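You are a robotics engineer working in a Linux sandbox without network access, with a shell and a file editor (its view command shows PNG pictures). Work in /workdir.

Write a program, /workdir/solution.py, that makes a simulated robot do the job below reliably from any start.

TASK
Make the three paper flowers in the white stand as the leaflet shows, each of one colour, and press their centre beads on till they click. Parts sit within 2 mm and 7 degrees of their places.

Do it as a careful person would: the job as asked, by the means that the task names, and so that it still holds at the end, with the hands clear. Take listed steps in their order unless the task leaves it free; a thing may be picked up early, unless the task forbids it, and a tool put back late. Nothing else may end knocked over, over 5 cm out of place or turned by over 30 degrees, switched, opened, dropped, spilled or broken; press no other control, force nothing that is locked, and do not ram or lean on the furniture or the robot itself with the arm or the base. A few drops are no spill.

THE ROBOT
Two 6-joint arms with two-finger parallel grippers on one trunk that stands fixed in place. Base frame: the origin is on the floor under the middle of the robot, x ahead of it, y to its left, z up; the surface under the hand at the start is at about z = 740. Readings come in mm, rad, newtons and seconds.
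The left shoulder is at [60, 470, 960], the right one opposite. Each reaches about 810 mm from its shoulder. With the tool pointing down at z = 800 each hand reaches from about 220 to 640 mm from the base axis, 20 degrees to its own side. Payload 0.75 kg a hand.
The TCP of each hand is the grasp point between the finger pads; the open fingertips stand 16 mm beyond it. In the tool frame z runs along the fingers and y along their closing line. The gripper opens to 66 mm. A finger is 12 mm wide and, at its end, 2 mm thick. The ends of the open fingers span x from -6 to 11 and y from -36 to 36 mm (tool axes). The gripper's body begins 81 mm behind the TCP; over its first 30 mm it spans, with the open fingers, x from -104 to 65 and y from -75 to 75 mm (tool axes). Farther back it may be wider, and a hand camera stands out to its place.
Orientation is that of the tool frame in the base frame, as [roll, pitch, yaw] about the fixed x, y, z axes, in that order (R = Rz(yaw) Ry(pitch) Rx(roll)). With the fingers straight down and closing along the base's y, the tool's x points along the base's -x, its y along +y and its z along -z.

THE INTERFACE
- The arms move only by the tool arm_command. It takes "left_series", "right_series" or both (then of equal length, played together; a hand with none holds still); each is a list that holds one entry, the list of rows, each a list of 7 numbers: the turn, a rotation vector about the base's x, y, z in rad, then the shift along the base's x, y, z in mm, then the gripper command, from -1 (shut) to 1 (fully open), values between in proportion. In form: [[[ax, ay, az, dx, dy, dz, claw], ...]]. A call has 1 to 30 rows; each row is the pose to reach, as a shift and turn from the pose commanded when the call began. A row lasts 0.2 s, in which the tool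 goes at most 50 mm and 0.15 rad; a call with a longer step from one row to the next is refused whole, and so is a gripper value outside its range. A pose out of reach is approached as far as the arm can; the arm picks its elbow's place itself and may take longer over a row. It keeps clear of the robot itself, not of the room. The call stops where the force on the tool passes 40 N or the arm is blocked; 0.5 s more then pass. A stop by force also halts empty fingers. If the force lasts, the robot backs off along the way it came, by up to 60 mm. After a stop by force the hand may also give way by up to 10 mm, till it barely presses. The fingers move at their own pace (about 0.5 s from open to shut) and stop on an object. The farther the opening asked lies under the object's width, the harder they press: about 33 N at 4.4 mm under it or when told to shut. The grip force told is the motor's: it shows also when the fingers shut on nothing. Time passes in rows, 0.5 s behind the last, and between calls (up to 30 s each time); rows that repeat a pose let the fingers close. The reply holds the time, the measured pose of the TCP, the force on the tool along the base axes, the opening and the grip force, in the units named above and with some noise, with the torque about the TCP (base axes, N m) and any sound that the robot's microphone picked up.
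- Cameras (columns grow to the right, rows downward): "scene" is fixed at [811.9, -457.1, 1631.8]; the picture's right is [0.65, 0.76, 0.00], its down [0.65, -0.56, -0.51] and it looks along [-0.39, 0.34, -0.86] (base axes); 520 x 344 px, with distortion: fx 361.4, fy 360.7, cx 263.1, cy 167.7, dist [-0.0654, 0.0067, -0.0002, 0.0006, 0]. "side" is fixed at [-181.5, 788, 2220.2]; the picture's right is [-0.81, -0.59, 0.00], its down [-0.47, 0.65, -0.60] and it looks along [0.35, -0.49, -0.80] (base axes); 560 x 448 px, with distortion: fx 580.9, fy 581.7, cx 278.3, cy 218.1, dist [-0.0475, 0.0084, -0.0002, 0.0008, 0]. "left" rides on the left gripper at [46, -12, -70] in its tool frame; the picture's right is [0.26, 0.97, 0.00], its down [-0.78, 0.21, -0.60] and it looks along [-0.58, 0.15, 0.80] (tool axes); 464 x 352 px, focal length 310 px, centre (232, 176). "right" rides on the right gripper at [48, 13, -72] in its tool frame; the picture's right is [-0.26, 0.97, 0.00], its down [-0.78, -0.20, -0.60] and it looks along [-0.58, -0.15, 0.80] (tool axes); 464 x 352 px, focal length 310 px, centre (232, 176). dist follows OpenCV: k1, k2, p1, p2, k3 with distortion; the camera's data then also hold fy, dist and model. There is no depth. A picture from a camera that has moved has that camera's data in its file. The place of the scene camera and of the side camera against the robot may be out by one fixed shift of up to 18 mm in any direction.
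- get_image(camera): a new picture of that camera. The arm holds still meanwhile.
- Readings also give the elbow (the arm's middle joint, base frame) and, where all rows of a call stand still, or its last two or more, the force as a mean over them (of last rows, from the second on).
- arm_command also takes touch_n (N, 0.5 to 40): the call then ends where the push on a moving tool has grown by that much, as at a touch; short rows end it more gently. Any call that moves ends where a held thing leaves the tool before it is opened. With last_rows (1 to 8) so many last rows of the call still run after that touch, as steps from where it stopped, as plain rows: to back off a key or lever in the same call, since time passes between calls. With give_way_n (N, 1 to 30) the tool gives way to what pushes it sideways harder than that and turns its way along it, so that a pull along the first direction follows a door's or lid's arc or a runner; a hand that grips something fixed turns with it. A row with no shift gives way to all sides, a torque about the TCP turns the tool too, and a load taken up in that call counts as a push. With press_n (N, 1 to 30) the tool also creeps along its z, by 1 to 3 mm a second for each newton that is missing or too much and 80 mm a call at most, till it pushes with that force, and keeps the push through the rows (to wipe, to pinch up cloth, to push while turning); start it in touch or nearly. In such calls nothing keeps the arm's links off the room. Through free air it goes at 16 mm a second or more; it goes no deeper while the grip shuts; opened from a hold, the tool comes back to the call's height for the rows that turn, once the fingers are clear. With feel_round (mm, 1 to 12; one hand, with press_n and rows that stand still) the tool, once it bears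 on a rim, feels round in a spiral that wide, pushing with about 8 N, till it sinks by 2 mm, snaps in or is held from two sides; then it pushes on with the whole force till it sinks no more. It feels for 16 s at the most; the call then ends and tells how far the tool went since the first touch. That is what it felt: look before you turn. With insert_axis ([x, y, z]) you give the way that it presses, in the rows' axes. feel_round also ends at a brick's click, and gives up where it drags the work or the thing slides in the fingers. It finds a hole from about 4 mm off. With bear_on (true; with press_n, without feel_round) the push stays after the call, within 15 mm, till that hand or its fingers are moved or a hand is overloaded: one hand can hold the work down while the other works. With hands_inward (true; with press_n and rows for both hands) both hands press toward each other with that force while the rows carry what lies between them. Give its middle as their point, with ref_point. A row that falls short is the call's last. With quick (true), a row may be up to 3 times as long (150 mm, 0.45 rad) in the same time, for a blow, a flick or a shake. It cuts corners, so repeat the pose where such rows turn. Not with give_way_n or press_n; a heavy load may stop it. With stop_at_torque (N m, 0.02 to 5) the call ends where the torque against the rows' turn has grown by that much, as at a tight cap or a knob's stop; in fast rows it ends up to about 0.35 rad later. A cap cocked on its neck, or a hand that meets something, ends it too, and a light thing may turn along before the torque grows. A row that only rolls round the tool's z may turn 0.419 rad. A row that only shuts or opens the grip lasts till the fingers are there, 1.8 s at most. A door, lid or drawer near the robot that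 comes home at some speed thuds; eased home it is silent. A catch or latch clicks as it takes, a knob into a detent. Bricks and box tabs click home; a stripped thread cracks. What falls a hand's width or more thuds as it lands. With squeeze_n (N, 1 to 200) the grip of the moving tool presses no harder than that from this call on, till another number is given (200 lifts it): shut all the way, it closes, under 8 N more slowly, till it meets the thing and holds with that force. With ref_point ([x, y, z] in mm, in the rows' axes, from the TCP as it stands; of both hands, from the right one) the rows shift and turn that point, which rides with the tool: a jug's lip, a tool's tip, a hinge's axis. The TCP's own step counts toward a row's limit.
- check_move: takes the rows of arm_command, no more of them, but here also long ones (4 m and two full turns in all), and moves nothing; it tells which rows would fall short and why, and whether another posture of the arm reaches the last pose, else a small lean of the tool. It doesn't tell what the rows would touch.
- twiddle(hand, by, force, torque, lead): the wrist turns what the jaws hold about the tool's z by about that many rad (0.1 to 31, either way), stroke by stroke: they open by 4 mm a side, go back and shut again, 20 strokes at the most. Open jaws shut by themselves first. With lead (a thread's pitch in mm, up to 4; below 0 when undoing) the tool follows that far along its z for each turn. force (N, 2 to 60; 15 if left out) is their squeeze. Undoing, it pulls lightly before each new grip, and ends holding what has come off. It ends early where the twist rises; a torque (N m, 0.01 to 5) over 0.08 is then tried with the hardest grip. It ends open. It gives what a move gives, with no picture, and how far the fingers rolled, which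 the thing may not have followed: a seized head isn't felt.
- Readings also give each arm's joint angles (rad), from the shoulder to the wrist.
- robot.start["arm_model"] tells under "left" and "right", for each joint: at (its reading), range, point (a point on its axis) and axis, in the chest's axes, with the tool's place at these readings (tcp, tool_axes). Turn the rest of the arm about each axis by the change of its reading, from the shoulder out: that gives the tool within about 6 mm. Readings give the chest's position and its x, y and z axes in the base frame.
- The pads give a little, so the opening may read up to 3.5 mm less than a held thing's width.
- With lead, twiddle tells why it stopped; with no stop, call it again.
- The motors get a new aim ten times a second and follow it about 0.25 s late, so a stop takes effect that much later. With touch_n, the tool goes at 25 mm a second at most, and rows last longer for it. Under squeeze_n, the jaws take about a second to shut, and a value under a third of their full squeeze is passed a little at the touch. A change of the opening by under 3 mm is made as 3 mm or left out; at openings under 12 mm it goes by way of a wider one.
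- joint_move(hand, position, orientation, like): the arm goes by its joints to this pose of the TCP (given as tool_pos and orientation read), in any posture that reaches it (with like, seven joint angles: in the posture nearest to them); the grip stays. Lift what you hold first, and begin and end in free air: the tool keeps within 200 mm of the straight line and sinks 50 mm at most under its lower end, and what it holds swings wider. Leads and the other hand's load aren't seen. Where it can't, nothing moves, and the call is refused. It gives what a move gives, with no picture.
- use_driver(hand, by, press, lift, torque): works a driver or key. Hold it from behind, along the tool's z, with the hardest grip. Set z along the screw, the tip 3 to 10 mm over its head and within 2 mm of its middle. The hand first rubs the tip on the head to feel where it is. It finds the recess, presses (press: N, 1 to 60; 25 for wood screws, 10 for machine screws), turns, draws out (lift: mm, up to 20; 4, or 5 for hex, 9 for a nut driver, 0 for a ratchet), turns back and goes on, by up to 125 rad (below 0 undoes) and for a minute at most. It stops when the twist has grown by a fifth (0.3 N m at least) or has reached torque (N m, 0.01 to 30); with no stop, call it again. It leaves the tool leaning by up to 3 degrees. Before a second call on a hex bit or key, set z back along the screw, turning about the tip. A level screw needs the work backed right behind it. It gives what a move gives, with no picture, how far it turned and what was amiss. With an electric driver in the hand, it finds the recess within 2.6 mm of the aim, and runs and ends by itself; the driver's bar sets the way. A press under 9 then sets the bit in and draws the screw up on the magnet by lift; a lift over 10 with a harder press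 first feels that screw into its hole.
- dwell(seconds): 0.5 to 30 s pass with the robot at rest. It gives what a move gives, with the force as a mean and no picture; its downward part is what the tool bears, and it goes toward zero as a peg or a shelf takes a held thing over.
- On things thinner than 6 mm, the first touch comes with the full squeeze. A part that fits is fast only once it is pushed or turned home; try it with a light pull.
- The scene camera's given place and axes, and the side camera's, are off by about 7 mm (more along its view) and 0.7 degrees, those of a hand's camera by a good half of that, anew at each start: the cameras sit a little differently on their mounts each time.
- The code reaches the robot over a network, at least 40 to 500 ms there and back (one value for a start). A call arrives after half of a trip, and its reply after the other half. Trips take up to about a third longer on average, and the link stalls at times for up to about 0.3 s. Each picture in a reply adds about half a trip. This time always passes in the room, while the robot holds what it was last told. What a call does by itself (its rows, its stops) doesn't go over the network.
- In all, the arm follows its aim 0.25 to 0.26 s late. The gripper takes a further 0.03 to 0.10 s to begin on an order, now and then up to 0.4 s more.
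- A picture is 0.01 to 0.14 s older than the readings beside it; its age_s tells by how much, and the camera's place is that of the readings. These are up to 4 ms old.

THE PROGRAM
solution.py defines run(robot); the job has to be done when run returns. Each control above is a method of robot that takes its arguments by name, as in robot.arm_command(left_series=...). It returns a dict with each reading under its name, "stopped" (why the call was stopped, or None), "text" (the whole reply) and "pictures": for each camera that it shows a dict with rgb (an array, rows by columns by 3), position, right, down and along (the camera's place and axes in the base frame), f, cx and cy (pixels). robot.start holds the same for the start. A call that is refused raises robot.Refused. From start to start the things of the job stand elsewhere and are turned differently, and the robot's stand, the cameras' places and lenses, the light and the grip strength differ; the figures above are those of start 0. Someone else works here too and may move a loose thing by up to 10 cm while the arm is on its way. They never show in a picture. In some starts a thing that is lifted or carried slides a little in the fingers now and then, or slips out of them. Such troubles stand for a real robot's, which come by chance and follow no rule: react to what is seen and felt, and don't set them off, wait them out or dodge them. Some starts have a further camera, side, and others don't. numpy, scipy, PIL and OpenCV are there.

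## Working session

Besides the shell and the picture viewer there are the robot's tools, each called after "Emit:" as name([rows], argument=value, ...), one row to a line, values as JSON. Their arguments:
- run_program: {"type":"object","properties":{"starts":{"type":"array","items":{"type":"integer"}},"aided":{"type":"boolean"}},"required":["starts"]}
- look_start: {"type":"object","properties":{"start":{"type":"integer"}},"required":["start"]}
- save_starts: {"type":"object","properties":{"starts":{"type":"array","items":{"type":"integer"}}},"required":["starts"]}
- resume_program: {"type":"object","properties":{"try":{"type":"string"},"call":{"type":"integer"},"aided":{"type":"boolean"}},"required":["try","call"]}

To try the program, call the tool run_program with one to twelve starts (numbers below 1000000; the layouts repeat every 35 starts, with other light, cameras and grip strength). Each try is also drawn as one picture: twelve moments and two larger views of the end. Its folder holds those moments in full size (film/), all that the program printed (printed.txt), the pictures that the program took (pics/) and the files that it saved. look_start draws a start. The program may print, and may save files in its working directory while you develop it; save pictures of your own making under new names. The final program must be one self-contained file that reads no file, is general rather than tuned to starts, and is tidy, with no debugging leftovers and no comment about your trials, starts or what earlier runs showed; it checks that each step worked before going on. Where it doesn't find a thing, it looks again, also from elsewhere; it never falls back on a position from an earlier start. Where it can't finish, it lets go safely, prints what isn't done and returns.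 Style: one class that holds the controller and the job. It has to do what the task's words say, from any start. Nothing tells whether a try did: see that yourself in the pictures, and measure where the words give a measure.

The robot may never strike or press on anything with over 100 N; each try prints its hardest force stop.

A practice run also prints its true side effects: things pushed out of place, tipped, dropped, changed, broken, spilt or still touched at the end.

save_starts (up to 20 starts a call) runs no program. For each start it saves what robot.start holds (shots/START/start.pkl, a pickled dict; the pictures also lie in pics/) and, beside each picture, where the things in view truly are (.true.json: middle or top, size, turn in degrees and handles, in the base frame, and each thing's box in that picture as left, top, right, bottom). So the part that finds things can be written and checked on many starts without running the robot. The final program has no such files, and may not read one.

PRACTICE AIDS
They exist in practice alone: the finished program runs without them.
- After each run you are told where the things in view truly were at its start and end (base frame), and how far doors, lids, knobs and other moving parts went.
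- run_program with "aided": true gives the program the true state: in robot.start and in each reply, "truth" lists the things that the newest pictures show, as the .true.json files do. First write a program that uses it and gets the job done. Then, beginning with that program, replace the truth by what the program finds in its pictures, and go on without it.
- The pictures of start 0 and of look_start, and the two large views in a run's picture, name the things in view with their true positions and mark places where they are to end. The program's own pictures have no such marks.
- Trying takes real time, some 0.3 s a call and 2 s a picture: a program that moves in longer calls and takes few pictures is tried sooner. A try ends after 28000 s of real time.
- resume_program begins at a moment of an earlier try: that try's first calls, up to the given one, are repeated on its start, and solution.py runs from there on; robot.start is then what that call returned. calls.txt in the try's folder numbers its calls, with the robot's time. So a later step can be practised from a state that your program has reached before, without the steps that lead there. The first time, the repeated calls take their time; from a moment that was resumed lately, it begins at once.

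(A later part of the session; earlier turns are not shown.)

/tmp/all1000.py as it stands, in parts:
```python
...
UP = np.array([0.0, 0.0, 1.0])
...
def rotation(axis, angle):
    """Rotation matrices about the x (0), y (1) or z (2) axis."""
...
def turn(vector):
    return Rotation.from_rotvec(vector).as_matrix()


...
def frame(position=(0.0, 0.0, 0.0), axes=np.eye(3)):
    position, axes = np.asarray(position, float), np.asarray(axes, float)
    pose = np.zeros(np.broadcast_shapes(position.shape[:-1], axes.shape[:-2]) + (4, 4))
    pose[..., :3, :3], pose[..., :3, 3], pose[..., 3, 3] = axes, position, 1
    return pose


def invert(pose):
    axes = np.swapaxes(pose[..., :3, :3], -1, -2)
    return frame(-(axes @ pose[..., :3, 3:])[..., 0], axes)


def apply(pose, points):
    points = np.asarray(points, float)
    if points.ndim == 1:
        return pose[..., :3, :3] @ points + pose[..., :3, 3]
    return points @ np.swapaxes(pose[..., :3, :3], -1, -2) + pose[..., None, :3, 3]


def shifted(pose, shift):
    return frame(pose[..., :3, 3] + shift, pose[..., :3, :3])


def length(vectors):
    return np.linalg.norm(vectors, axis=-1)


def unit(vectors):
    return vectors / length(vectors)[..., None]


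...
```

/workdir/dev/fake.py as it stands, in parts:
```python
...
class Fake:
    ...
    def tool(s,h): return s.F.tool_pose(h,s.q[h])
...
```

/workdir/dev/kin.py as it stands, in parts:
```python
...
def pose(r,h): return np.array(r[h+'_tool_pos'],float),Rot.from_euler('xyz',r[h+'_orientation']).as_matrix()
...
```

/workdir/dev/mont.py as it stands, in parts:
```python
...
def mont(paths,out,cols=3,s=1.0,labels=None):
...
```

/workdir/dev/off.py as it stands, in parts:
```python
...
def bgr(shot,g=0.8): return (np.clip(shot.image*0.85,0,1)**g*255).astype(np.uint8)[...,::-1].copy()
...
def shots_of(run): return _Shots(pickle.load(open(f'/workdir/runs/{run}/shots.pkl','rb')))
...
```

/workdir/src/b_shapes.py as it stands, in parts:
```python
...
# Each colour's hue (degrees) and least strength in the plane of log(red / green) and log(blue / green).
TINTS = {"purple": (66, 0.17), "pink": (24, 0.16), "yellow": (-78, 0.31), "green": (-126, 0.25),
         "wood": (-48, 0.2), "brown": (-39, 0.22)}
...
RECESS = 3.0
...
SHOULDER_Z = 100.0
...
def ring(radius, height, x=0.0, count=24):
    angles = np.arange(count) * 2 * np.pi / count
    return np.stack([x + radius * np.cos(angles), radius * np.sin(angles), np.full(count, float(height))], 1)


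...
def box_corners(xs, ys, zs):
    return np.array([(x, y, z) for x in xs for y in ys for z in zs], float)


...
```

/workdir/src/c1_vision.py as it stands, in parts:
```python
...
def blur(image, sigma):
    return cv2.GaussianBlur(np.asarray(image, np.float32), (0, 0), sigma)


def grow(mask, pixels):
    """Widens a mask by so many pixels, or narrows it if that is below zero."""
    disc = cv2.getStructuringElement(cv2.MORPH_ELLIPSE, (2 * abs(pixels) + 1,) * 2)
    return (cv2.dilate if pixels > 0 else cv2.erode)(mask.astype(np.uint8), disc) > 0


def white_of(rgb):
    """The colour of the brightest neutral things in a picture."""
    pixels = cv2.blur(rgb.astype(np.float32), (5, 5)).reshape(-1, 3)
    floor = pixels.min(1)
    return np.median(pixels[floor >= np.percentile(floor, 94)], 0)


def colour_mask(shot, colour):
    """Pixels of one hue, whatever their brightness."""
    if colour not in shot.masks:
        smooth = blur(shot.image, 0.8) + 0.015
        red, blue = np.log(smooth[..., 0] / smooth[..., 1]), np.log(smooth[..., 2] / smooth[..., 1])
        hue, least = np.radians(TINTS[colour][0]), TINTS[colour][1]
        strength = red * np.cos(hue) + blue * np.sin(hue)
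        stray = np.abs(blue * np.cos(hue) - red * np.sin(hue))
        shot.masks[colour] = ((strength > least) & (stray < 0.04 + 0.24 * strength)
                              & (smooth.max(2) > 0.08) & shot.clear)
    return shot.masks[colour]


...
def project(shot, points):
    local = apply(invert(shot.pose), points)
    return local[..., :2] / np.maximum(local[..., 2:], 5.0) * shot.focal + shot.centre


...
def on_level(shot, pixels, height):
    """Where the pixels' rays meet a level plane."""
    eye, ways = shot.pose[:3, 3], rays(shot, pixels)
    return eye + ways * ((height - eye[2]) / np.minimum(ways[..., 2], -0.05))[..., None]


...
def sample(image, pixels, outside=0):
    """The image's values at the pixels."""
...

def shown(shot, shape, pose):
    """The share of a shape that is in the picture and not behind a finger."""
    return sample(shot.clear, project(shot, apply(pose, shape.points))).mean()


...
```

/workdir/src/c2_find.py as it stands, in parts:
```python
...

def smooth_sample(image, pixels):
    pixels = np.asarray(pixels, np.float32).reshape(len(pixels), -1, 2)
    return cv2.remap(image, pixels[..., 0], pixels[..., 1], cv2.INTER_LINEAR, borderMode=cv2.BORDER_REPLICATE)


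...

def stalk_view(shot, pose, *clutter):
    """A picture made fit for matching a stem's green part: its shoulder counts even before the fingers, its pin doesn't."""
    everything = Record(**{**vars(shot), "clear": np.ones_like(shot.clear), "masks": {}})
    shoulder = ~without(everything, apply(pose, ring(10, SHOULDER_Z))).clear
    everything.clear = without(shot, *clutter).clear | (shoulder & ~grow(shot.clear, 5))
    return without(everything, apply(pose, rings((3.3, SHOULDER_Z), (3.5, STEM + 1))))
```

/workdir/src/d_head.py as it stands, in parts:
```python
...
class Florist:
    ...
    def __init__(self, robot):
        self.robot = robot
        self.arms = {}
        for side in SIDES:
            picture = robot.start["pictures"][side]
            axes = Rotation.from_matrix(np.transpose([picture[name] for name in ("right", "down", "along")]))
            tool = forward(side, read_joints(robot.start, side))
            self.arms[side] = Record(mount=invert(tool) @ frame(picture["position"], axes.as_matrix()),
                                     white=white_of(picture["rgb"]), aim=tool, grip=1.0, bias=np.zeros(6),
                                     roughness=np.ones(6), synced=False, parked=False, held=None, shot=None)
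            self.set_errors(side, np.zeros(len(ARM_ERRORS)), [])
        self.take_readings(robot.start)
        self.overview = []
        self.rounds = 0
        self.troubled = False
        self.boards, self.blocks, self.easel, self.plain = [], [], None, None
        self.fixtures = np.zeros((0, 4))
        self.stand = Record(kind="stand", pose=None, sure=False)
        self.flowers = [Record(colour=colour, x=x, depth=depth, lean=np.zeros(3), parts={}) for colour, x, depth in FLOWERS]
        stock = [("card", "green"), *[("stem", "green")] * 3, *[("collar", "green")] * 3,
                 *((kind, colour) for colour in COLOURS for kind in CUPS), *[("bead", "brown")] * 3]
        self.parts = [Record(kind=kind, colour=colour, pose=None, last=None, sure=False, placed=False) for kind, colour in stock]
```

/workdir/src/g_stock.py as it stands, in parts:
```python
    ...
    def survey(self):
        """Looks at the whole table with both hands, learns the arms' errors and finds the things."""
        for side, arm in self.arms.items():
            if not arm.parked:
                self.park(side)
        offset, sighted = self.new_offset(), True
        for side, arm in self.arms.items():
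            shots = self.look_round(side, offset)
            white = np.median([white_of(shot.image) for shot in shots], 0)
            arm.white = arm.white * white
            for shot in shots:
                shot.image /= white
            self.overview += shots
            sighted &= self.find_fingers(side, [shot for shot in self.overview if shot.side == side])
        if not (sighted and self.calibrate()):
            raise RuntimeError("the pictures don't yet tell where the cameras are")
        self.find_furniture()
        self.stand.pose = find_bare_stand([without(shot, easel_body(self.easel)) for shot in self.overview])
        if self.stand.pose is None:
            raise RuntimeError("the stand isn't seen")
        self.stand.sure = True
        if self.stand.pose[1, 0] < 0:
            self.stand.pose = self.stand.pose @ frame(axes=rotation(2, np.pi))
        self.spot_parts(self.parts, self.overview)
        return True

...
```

```bash
cd /workdir; cp -r src src_old2; python3 - <<'E'
import re
p='src/c1_vision.py'; s=open(p).read()
a=s.index('def white_of'); b=s.index('def colour_mask')
s=s[:a]+'''def white_of(pictures):
    """The colour of the brightest neutral things in some pictures, where they aren't overexposed."""
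    pixels = np.concatenate([cv2.blur(rgb.astype(np.float32), (5, 5))[~grow(rgb.max(2) > 250, 3)] for rgb in pictures])
    floor = pixels.min(1)
    return np.median(pixels[floor >= np.percentile(floor, 95)], 0)


'''+s[b:]
s=s.replace('''def shown(shot''','''def shown(shot''')
open(p,'w').write(s)
p='src/b_shapes.py'; s=open(p).read(); s=s.replace('"green": (-126, 0.25)','"green": (-125, 0.25)'); open(p,'w').write(s)
p='src/d_head.py'; s=open(p).read(); s=s.replace('white_of(picture["rgb"])','white_of([picture["rgb"]])'); open(p,'w').write(s)
p='src/g_stock.py'; s=open(p).read()
s=s.replace('''            white = np.median([white_of(shot.image) for shot in shots], 0)
            arm.white = arm.white * white
            for shot in shots:
                shot.image /= white
''','''            white = white_of([shot.image * arm.white for shot in shots])
            for shot in shots:
                shot.image *= arm.white / white
            arm.white = white
''')
open(p,'w').write(s)
p='src/c2_find.py'; s=open(p).read()
a=s.index('def smooth_sample'); b=s.index('def stalk_view')
s=s[:a]+'''def logs_at(shot, points):
    """The logarithms of the colours that a picture shows at an array of points."""
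    if "logs" not in vars(shot):
        shot.logs = np.log(blur(shot.image, 0.5) + 0.03)
    pixels = project(shot, points).astype(np.float32)
    return cv2.remap(shot.logs, pixels[..., 0], pixels[..., 1], cv2.INTER_LINEAR, borderMode=cv2.BORDER_REPLICATE)


def in_clear(shot, points):
    return sample(shot.clear, project(shot, points))


def woodenness(logs):
    """How much logarithms of colours look like the pins' pale wood, from 0 to 1."""
    red, blue = logs[..., 0] - logs[..., 1], logs[..., 2] - logs[..., 1]
    strength, stray = 0.47 * red - 0.88 * blue, 0.88 * red + 0.47 * blue
    return (np.exp(-(stray / (0.05 + 0.15 * np.abs(strength))) ** 2)
            * np.clip(np.minimum(strength - 0.02, 0.7 - strength) / 0.08, 0, 1))


def greenness(logs):
    """How much logarithms of colours look like the card, a stem or a collar, from 0 to 1."""
    red, blue = logs[..., 0] - logs[..., 1], logs[..., 2] - logs[..., 1]
    strength, stray = -0.62 * red - 0.78 * blue, 0.78 * red - 0.62 * blue
    return np.exp(-(stray / (0.08 + 0.4 * np.abs(strength))) ** 4) * np.clip((strength - 0.1) / 0.25, 0, 1)


def search(score, guess, reach, step, axes=np.eye(3)):
    """The place with the best score within a reach, along each of three axes, of a guess; and that score."""
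    for spans, stride in ((np.array(reach), step), (np.minimum(reach, 1.2 * step), step / 5)):
        steps = np.meshgrid(*(np.arange(-count, count + 1) * stride for count in np.round(spans / stride)))
        places = guess + np.stack(steps, -1).reshape(-1, 3) @ axes.T
        scores = np.concatenate([score(part[:, None]) for part in np.array_split(places, len(places) // 9000 + 1)])
        guess = places[np.argmax(scores)]
    return guess, scores.max()


def find_hole(shot, guess, reach):
    """The middle of a countersunk hole of the bare stand within reach of a guess, at the guess's height, or None."""
    def rim(places, radius, sunk):
        inner, outer = (places + ring(radius + step, -sunk, count=32) for step in (-0.35, 0.35))
        return (np.tanh((logs_at(shot, outer) - logs_at(shot, inner)).mean(-1) / 0.15) * in_clear(shot, outer)).mean(1)

    place, score = search(lambda places: rim(places, 4.1, 0.9) + 0.7 * rim(places, 5.15, 0), guess, (reach, reach, 0), 0.4)
    print('hole score', score.round(2))  # DEBUG
    return place if score > 0.5 else None


def find_card_hole(shot, guess, reach):
    """The middle of the lower end of a hole in the card within reach of a guess, at the guess's height, or None."""
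    outward = ring(1, 0, count=32)
    toward = (outward @ (shot.pose[:3, 3] - guess) > 5.5)[:, None] * RECESS * UP

    def rim(places):
        inner, outer = (places + outward * radius + toward for radius in (5.05, 5.95))
        within, beyond = logs_at(shot, inner), logs_at(shot, outer)
        edge = np.tanh(length(beyond - within) / 0.4)
        return (edge * greenness(beyond) * (1 - greenness(within)) * in_clear(shot, outer)).mean(1)

    place, score = search(rim, guess, (reach, reach, 0), 0.4)
    print('card hole score', score.round(2))  # DEBUG
    return place if score > 0.25 else None


def find_pin(shot, guess, reach):
    """The middle of a pin's top within reach of a guess, at the guess's height, or None."""
    far = np.clip(1.3 + 3 * ring(1, 0, count=32) @ unit((guess - shot.pose[:3, 3]) * [1, 1, 0]), 0, 1)

    def tip(places):
        rims = [places + ring(radius, -sunk, count=32) for radius, sunk in ((1.0, 0.0), (2.1, 0.7), (2.9, 1.0), (3.5, 1.0))]
        top, inner, outer, beyond = (logs_at(shot, rim) for rim in rims)
        edge = np.tanh(length(outer - inner) / 0.35) * in_clear(shot, rims[2])
        wooden = np.maximum(woodenness(top), np.clip(top.min(-1) / 0.1 + 0.5, 0, 1)).mean(1) + woodenness(inner).mean(1)
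        return (edge * (0.25 + far * (1 - woodenness(beyond)))).sum(1) / (0.25 + far).sum() * np.sqrt(wooden / 2)

    place, score = search(tip, guess, (reach, reach, 0), 0.35)
    print('pin score', score.round(2))  # DEBUG
    return place if score > 0.5 else None


def find_held_stem(shot, guess):
    """The pose of a stem that stands in the fingers, by the outlines of its shoulder and its foot, or None."""
    eye, along, across = shot.pose[:3, 3], guess[:3, 2], shot.tool[:3, 1]
    side = unit(np.cross(across, along))
    axes = np.stack([side, np.cross(along, side), along], 1)

    def green_edge(inner, outer):
        within = logs_at(shot, inner)
        return np.tanh(length(logs_at(shot, outer) - within) / 0.5) * greenness(within)

    def shoulder(places, width=0.45):
        return green_edge(*(places + ring(7 + step, 0, count=32) @ axes.T for step in (-width, width))).mean(1)

    top = search(lambda places: shoulder(places, 0.9), apply(guess, SHOULDER_Z * UP) + 7 * along, (12, 2, 14), 0.9, axes)[0]
    top, top_score = search(lambda places: shoulder(places, 0.2), top, (1.2, 1.2, 3), 0.3, axes)

    def foot(places):
        ups = unit(top - places)
        feet = top - SHOULDER_Z * ups
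        right = unit(np.cross(ups, eye - feet))
        near = np.cross(right, ups)
        angles = np.r_[np.zeros(5), np.linspace(0, np.pi, 14), np.full(5, np.pi)][:, None]
        heights = np.r_[np.arange(5, 26, 5), np.full(14, 0.4), np.arange(5, 26, 5)][:, None]
        inner, outer = (feet + heights * ups + radius * (np.cos(angles) * right + np.sin(angles) * near) for radius in (3.0, 3.9))
        return np.where(in_clear(shot, outer), green_edge(inner, outer), 0.2).mean(1)

    end, end_score = search(foot, top - SHOULDER_Z * along, (22, 5, 0), 0.45, axes)
    print('stem scores', top_score.round(2), end_score.round(2))  # DEBUG
    if top_score < 0.3 or end_score < 0.25:
        return None
    return frame(top, turn(np.cross(along, unit(top - end))) @ guess[:3, :3]) @ frame(-SHOULDER_Z * UP)


def find_rim(shot, guess):
    """The stand's pose, from above and near a guess, by the outer edge of its white rim; or None."""
    xs, ys = np.linspace(-96, 96, 33), np.linspace(-26, 26, 12)
    points = np.r_[box_corners(xs, (-34, 34), [0]), box_corners((-105, 105), ys, [0])]
    outward = np.sign(points) * (np.abs(points) > (100, 30, 0))
    for reach in (9, 3):
        steps = np.arange(-reach, reach, 0.15)
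        lines = apply(guess, points[:, None] + steps[:, None] * outward[:, None])
        out = outward[:, None] @ guess[:3, :3].T
        inner, outer, deeper = (logs_at(shot, lines + step * out).mean(-1) for step in (-0.7, 0.7, -3.0))
        drops = (np.minimum(inner, deeper + 0.1) - outer) * in_clear(shot, lines + 2 * out) * in_clear(shot, lines - 4 * out)
        seen = drops.max(1) > 0.07
        if seen[:66].sum() < 20 or seen[66:].sum() < 4:
            return None
        edges = lines[np.arange(len(points)), drops.argmax(1)][seen]

        def moved(x):
            return shifted(guess, x[:3]) @ frame(axes=rotation(2, x[3] / 100))

        def misfits(x):
            local = apply(invert(moved(x)), on_level(shot, project(shot, edges), moved(x)[2, 3]))
            return np.r_[((local - points[seen]) * outward[seen]).sum(1), x[2] / 8]

        x = least_squares(misfits, least_squares(misfits, np.zeros(4), loss="soft_l1").x, loss="cauchy", f_scale=0.3).x
        guess, good = moved(x), (np.abs(misfits(x)) < 0.6).mean()
    print('rim', seen.sum(), good.round(2))  # DEBUG
    return guess if good > 0.6 else None


'''+s[b:]
open(p,'w').write(s)
E
cat > dev/z5.py <<'E'
exec(open('/workdir/dev/off.py').read())
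out=[];lab=[];K=3
for st in map(int,sys.argv[1].split()):
  S=shots_of('025_start%d'%st); prev=None
  for i in range(len(S)):
    if not S.S[i].held or S.S[i].held[0]!='stem': prev=None; continue
    s=S[i]; g=s.tool@(s.held[2] if prev is None else prev); print(st,i,s.by,end=' '); t=time.time(); P=find_held_stem(s,g)
    im=cv2.resize(bgr(s,0.55),None,fx=K,fy=K,interpolation=cv2.INTER_CUBIC)
    if P is not None:
        prev=invert(s.tool)@P; print('      foot',apply(prev,[0,0,0]),'top',apply(prev,[0,0,100]),round(time.time()-t,2))
        for p in project(s,apply(P,np.r_[ring(3.45,0.4,count=16),ring(7,100,count=32)])): cv2.circle(im,tuple(np.int32((p+.5)*K)),1,(0,0,255),-1)
    out.append(im[40*K:250*K,180*K:300*K]); lab.append('%d:%d'%(st,i))
n=int(sys.argv[2]) if len(sys.argv)>2 else 0
mont(out[n:n+15],'view/a.png',5,1,lab[n:n+15])
E
python3 dev/z5.py 0 | paste - - | cut -c1-150 | head -30
```

```text
0 28 pick stem scores 0.8 0.53	      foot [-61.84  -2.49  48.97] top [21.19  1.02 -6.65] 0.17
0 29 peek stem scores 0.74 0.6	      foot [-61.56  -1.74  48.27] top [21.49  1.04 -7.35] 0.15
0 30 went_in stem scores 0.69 0.54	      foot [-62.08   0.76  41.38] top [25.48 -0.13 -6.92] 0.15
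0 31 peek stem scores 0.75 0.55	      foot [-59.95  -0.    42.4 ] top [25.72  0.28 -9.18] 0.16
0 32 went_in stem scores 0.67 0.5	      foot [-63.91   1.77  39.6 ] top [26.16 -0.99 -3.77] 0.15
0 33 peek stem scores 0.75 0.61	      foot [-60.92   0.53  39.61] top [26.8   0.02 -8.4 ] 0.15
0 34 went_in stem scores 0.63 0.45	      foot [-49.23  -3.33  51.86] top [30.67 -1.98 -8.27] 0.17
0 35 peek stem scores 0.53 0.68	      foot [-60.95  -0.46  36.76] top [29.53 -0.45 -5.83] 0.15
0 36 went_in stem scores 0.78 0.67	      foot [-56.03  -2.43  38.97] top [ 30.85   0.81 -10.43] 0.15
0 39 pick stem scores 0.79 0.52	      foot [-61.26  -2.58  46.94] top [21.6   1.2  -8.91] 0.14
0 40 peek stem scores 0.76 0.56	      foot [-61.09  -1.93  46.53] top [21.8   1.22 -9.34] 0.15
0 41 went_in stem scores 0.73 0.51	      foot [-65.26   1.63  42.14] top [22.73 -0.51 -5.33] 0.15
0 42 peek stem scores 0.75 0.53	      foot [-64.23   0.79  41.58] top [23.17 -0.18 -7.  ] 0.15
0 43 went_in stem scores 0.57 0.53	      foot [-69.08   1.43  32.69] top [24.53 -0.59 -2.41] 0.16
0 44 peek stem scores 0.8 0.46	      foot [-60.4   -3.14  45.87] top [25.73 -0.03 -4.84] 0.15
0 45 went_in stem scores 0.5 0.44	      foot [-57.87  -5.39  55.79] top [25.27 -1.2   0.38] 0.15
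0 46 peek stem scores 0.51 0.48	      foot [-55.39  -6.91  57.84] top [25.53 -0.21 -0.52] 0.16
0 47 peek stem scores 0.45 0.52	      foot [-60.48  -5.03  50.19] top [25.52 -0.15 -0.59] 0.15
0 48 went_in stem scores 0.42 0.57	      foot [-58.71  -4.1   56.66] top [25.89 -2.63  3.37] 0.14
0 49 peek stem scores 0.46 0.53	      foot [-64.23  -2.71  36.99] top [28.96 -0.66  0.8 ] 0.14
0 50 went_in stem scores 0.37 0.59	      foot [-54.92  -3.9   48.47] top [32.09 -1.24 -0.74] 0.14
0 51 peek stem scores 0.37 0.56	      foot [-62.8   -3.36  35.14] top [31.69 -0.58  2.52] 0.14
0 52 went_in stem scores 0.39 0.57	      foot [-61.16  -4.75  49.1 ] top [26.39  1.88  1.24] 0.13
0 53 peek stem scores 0.31 0.53	      foot [-55.77  -8.4   59.44] top [28.96 -0.8   6.88] 0.14
```

View /workdir/view/a.png

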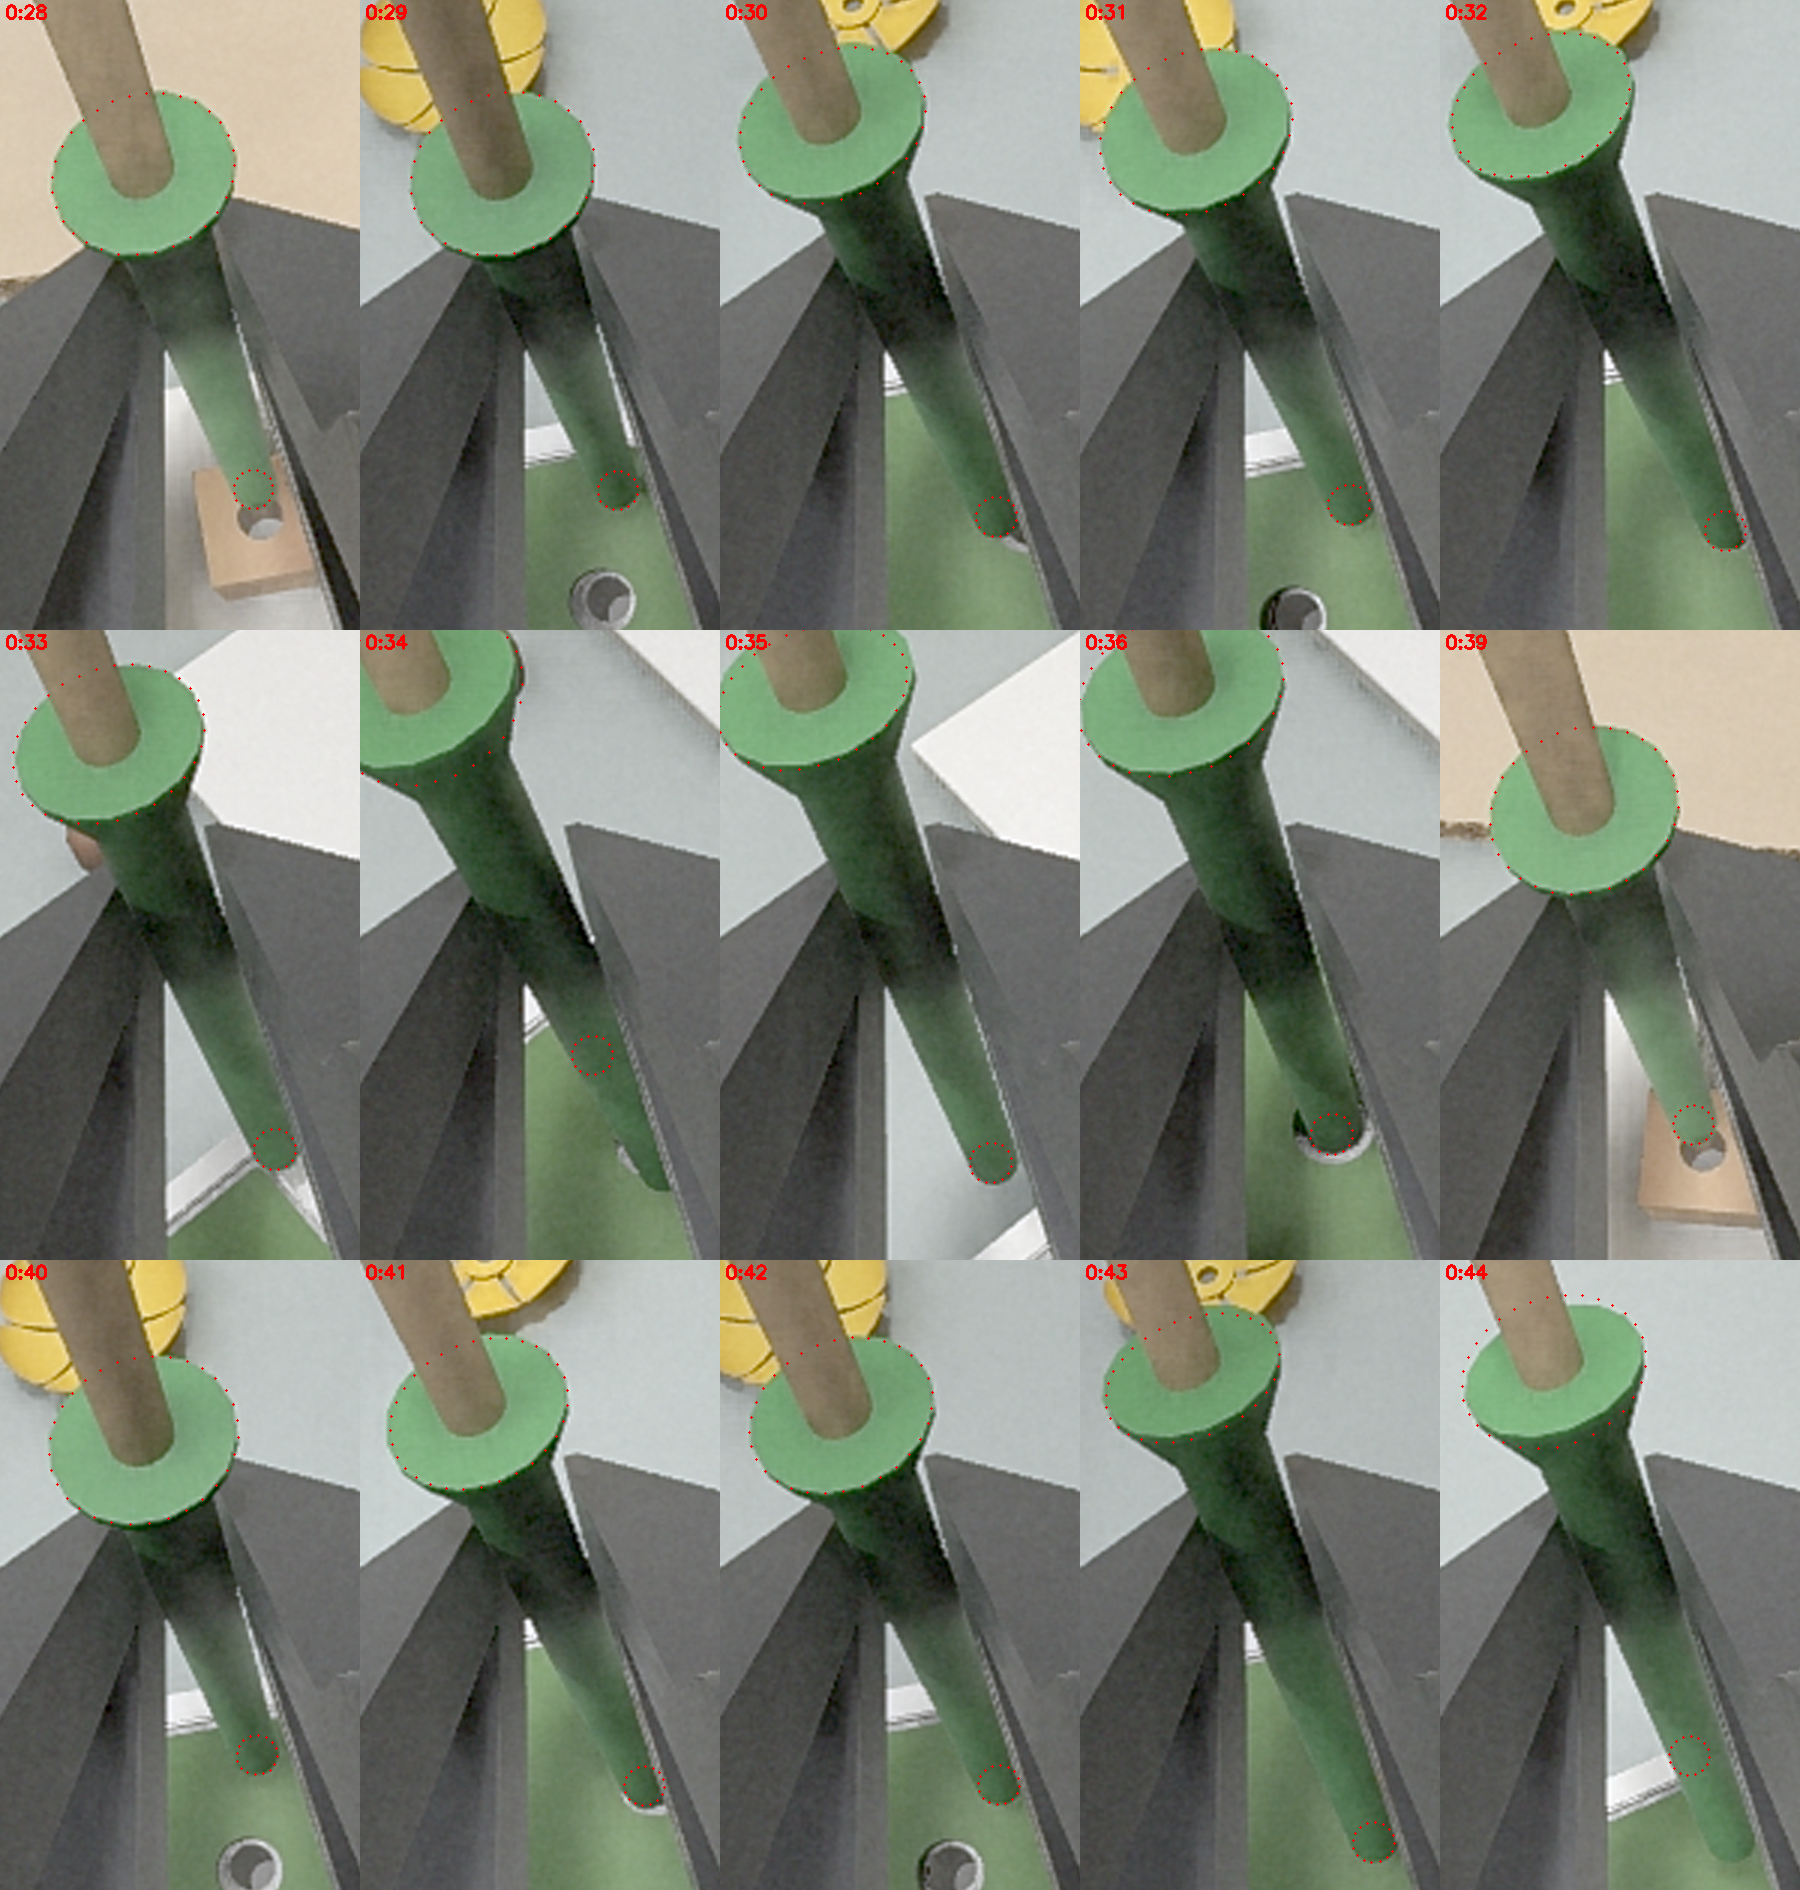

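```bash
cd /workdir; python3 - <<'E'
p='src/c2_find.py'; s=open(p).read()
a=s.index('def find_held_stem'); b=s.index('def find_rim')
s=s[:a]+'''def find_held_stem(shot, pose):
    """The pose of a stem that stands in the fingers, near a given one, by its shoulder and its foot; or None."""
    def shoulder(places, width):
        inner, outer = (logs_at(shot, places + ring(7 + step, 0, count=32) @ axes.T) for step in (-width, width))
        return (np.tanh(length(outer - inner) / 0.7) * greenness(inner)).mean(1)

    def foot(places):
        ups = unit(top - places)
        right = unit(np.cross(ups, shot.pose[:3, 3] - top))
        angles = np.r_[np.zeros(6), np.full(6, np.pi), np.linspace(0.2, 0.8, 10) * np.pi][:, None]
        spine = top + ups * (np.r_[np.arange(2, 20, 3), np.arange(2, 20, 3), np.full(10, 0.4)][:, None] - SHOULDER_Z)
        outward = np.cos(angles) * right + np.sin(angles) * np.cross(right, ups)
        inner, outer = (logs_at(shot, spine + radius * outward) for radius in (2.9, 4.0))
        steps = (outer - inner) * (greenness(inner) * in_clear(shot, spine + 3.5 * outward))[..., None]
        sides = np.tanh(length(steps[:, :12]) / 0.4).mean(1)
        return np.sqrt(length(steps[:, 12:].mean(1)) * (0.15 + sides))

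    top = apply(pose, (SHOULDER_Z + 7) * UP)
    for reach in ((12, 2, 14), (4, 1, 5)):
        along = pose[:3, 2]
        side = unit(np.cross(shot.tool[:3, 1], along))
        axes = np.stack([side, np.cross(along, side), along], 1)
        top = search(lambda places: shoulder(places, 0.9), top, reach, 0.9, axes)[0]
        top, top_score = search(lambda places: shoulder(places, 0.2), top, (1.2, 1.2, 3), 0.3, axes)
        end, end_score = search(foot, top - SHOULDER_Z * along, (2 * reach[0], 5, 0), 0.45, axes)
        pose = frame(top, turn(np.cross(along, unit(top - end))) @ pose[:3, :3]) @ frame(-SHOULDER_Z * UP)
    print('stem scores', top_score.round(2), end_score.round(2))  # DEBUG
    return pose if top_score > 0.3 and end_score > 0.2 else None


'''+s[b:]
open(p,'w').write(s)
E
sed -i 's/^mont(out\[n:n+15\].*/mont(out[n:n+24],"view\/a.png",8,0.66,lab[n:n+24])/' dev/z5.py; python3 dev/z5.py 0 | paste - - | cut -c1-150 | head -30
```

```text
0 28 pick stem scores 0.74 0.48	      foot [-61.58  -2.51  48.71] top [21.35  1.09 -7.05] 0.2
0 29 peek stem scores 0.68 0.83	      foot [-61.54  -2.2   48.61] top [21.4   1.03 -7.15] 0.2
0 30 went_in stem scores 0.69 0.73	      foot [-61.56   1.    40.46] top [25.99 -0.06 -7.84] 0.2
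0 31 peek stem scores 0.68 0.7	      foot [-60.44   0.31  42.42] top [25.56  0.23 -8.62] 0.2
0 32 went_in stem scores 0.58 0.63	      foot [-61.96   2.13  37.79] top [27.12 -0.46 -7.58] 0.2
0 33 peek stem scores 0.68 0.68	      foot [-61.04   0.37  39.5 ] top [26.77  0.03 -8.35] 0.21
0 34 went_in stem scores 0.45 0.41	      foot [-49.74  -3.8   52.62] top [30.   -1.92 -7.7 ] 0.21
0 35 peek stem scores 0.74 0.93	      foot [-59.11   0.2   34.63] top [30.86  0.21 -9.02] 0.21
0 36 went_in stem scores 0.67 1.35	      foot [-57.01  -2.1   40.03] top [30.31  0.6  -8.62] 0.21
0 39 pick stem scores 0.73 0.42	      foot [-61.39  -2.66  47.07] top [21.52  1.2  -8.71] 0.19
0 40 peek stem scores 0.69 0.7	      foot [-61.    -1.83  46.33] top [21.88  1.23 -9.53] 0.2
0 41 went_in stem scores 0.71 0.8	      foot [-64.23   1.68  40.59] top [23.5  -0.36 -7.36] 0.2
0 42 peek stem scores 0.68 0.62	      foot [-64.06   0.69  41.32] top [23.26 -0.   -7.42] 0.2
0 43 went_in stem scores 0.67 0.63	      foot [-67.57   1.3   31.39] top [25.68 -0.26 -4.67] 0.2
0 44 peek stem scores 0.5 0.47	      foot [-60.69  -4.71  51.24] top [24.2  -0.42 -1.45] 0.21
0 45 went_in stem scores 0.38 0.42	      foot [-53.2   -8.14  65.12] top [24.65 -1.6   2.69] 0.21
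0 46 peek stem scores 0.41 0.54	      foot [-51.93  -8.56  62.72] top [25.48 -0.31 -0.04] 0.21
0 47 peek stem scores 0.4 0.55	      foot [-55.91  -6.99  56.37] top [25.8  -0.2  -0.87] 0.2
0 48 went_in stem scores 0.37 0.67	      foot [-50.26  -9.19  69.95] top [25.44 -2.79  4.92] 0.19
0 49 peek stem scores 0.36 0.6	      foot [-52.48  -8.56  62.17] top [26.69 -0.47  1.61] 0.19
0 50 went_in stem scores 0.3 0.6	0 51 peek stem scores 0.3 0.61
0 52 went_in stem scores 0.35 0.67	      foot [-57.51  -5.5   49.6 ] top [29.83  0.2   1.24] 0.14
0 53 peek stem scores 0.32 0.54	      foot [-55.81  -8.49  57.83] top [28.1  -1.39  3.89] 0.14
```

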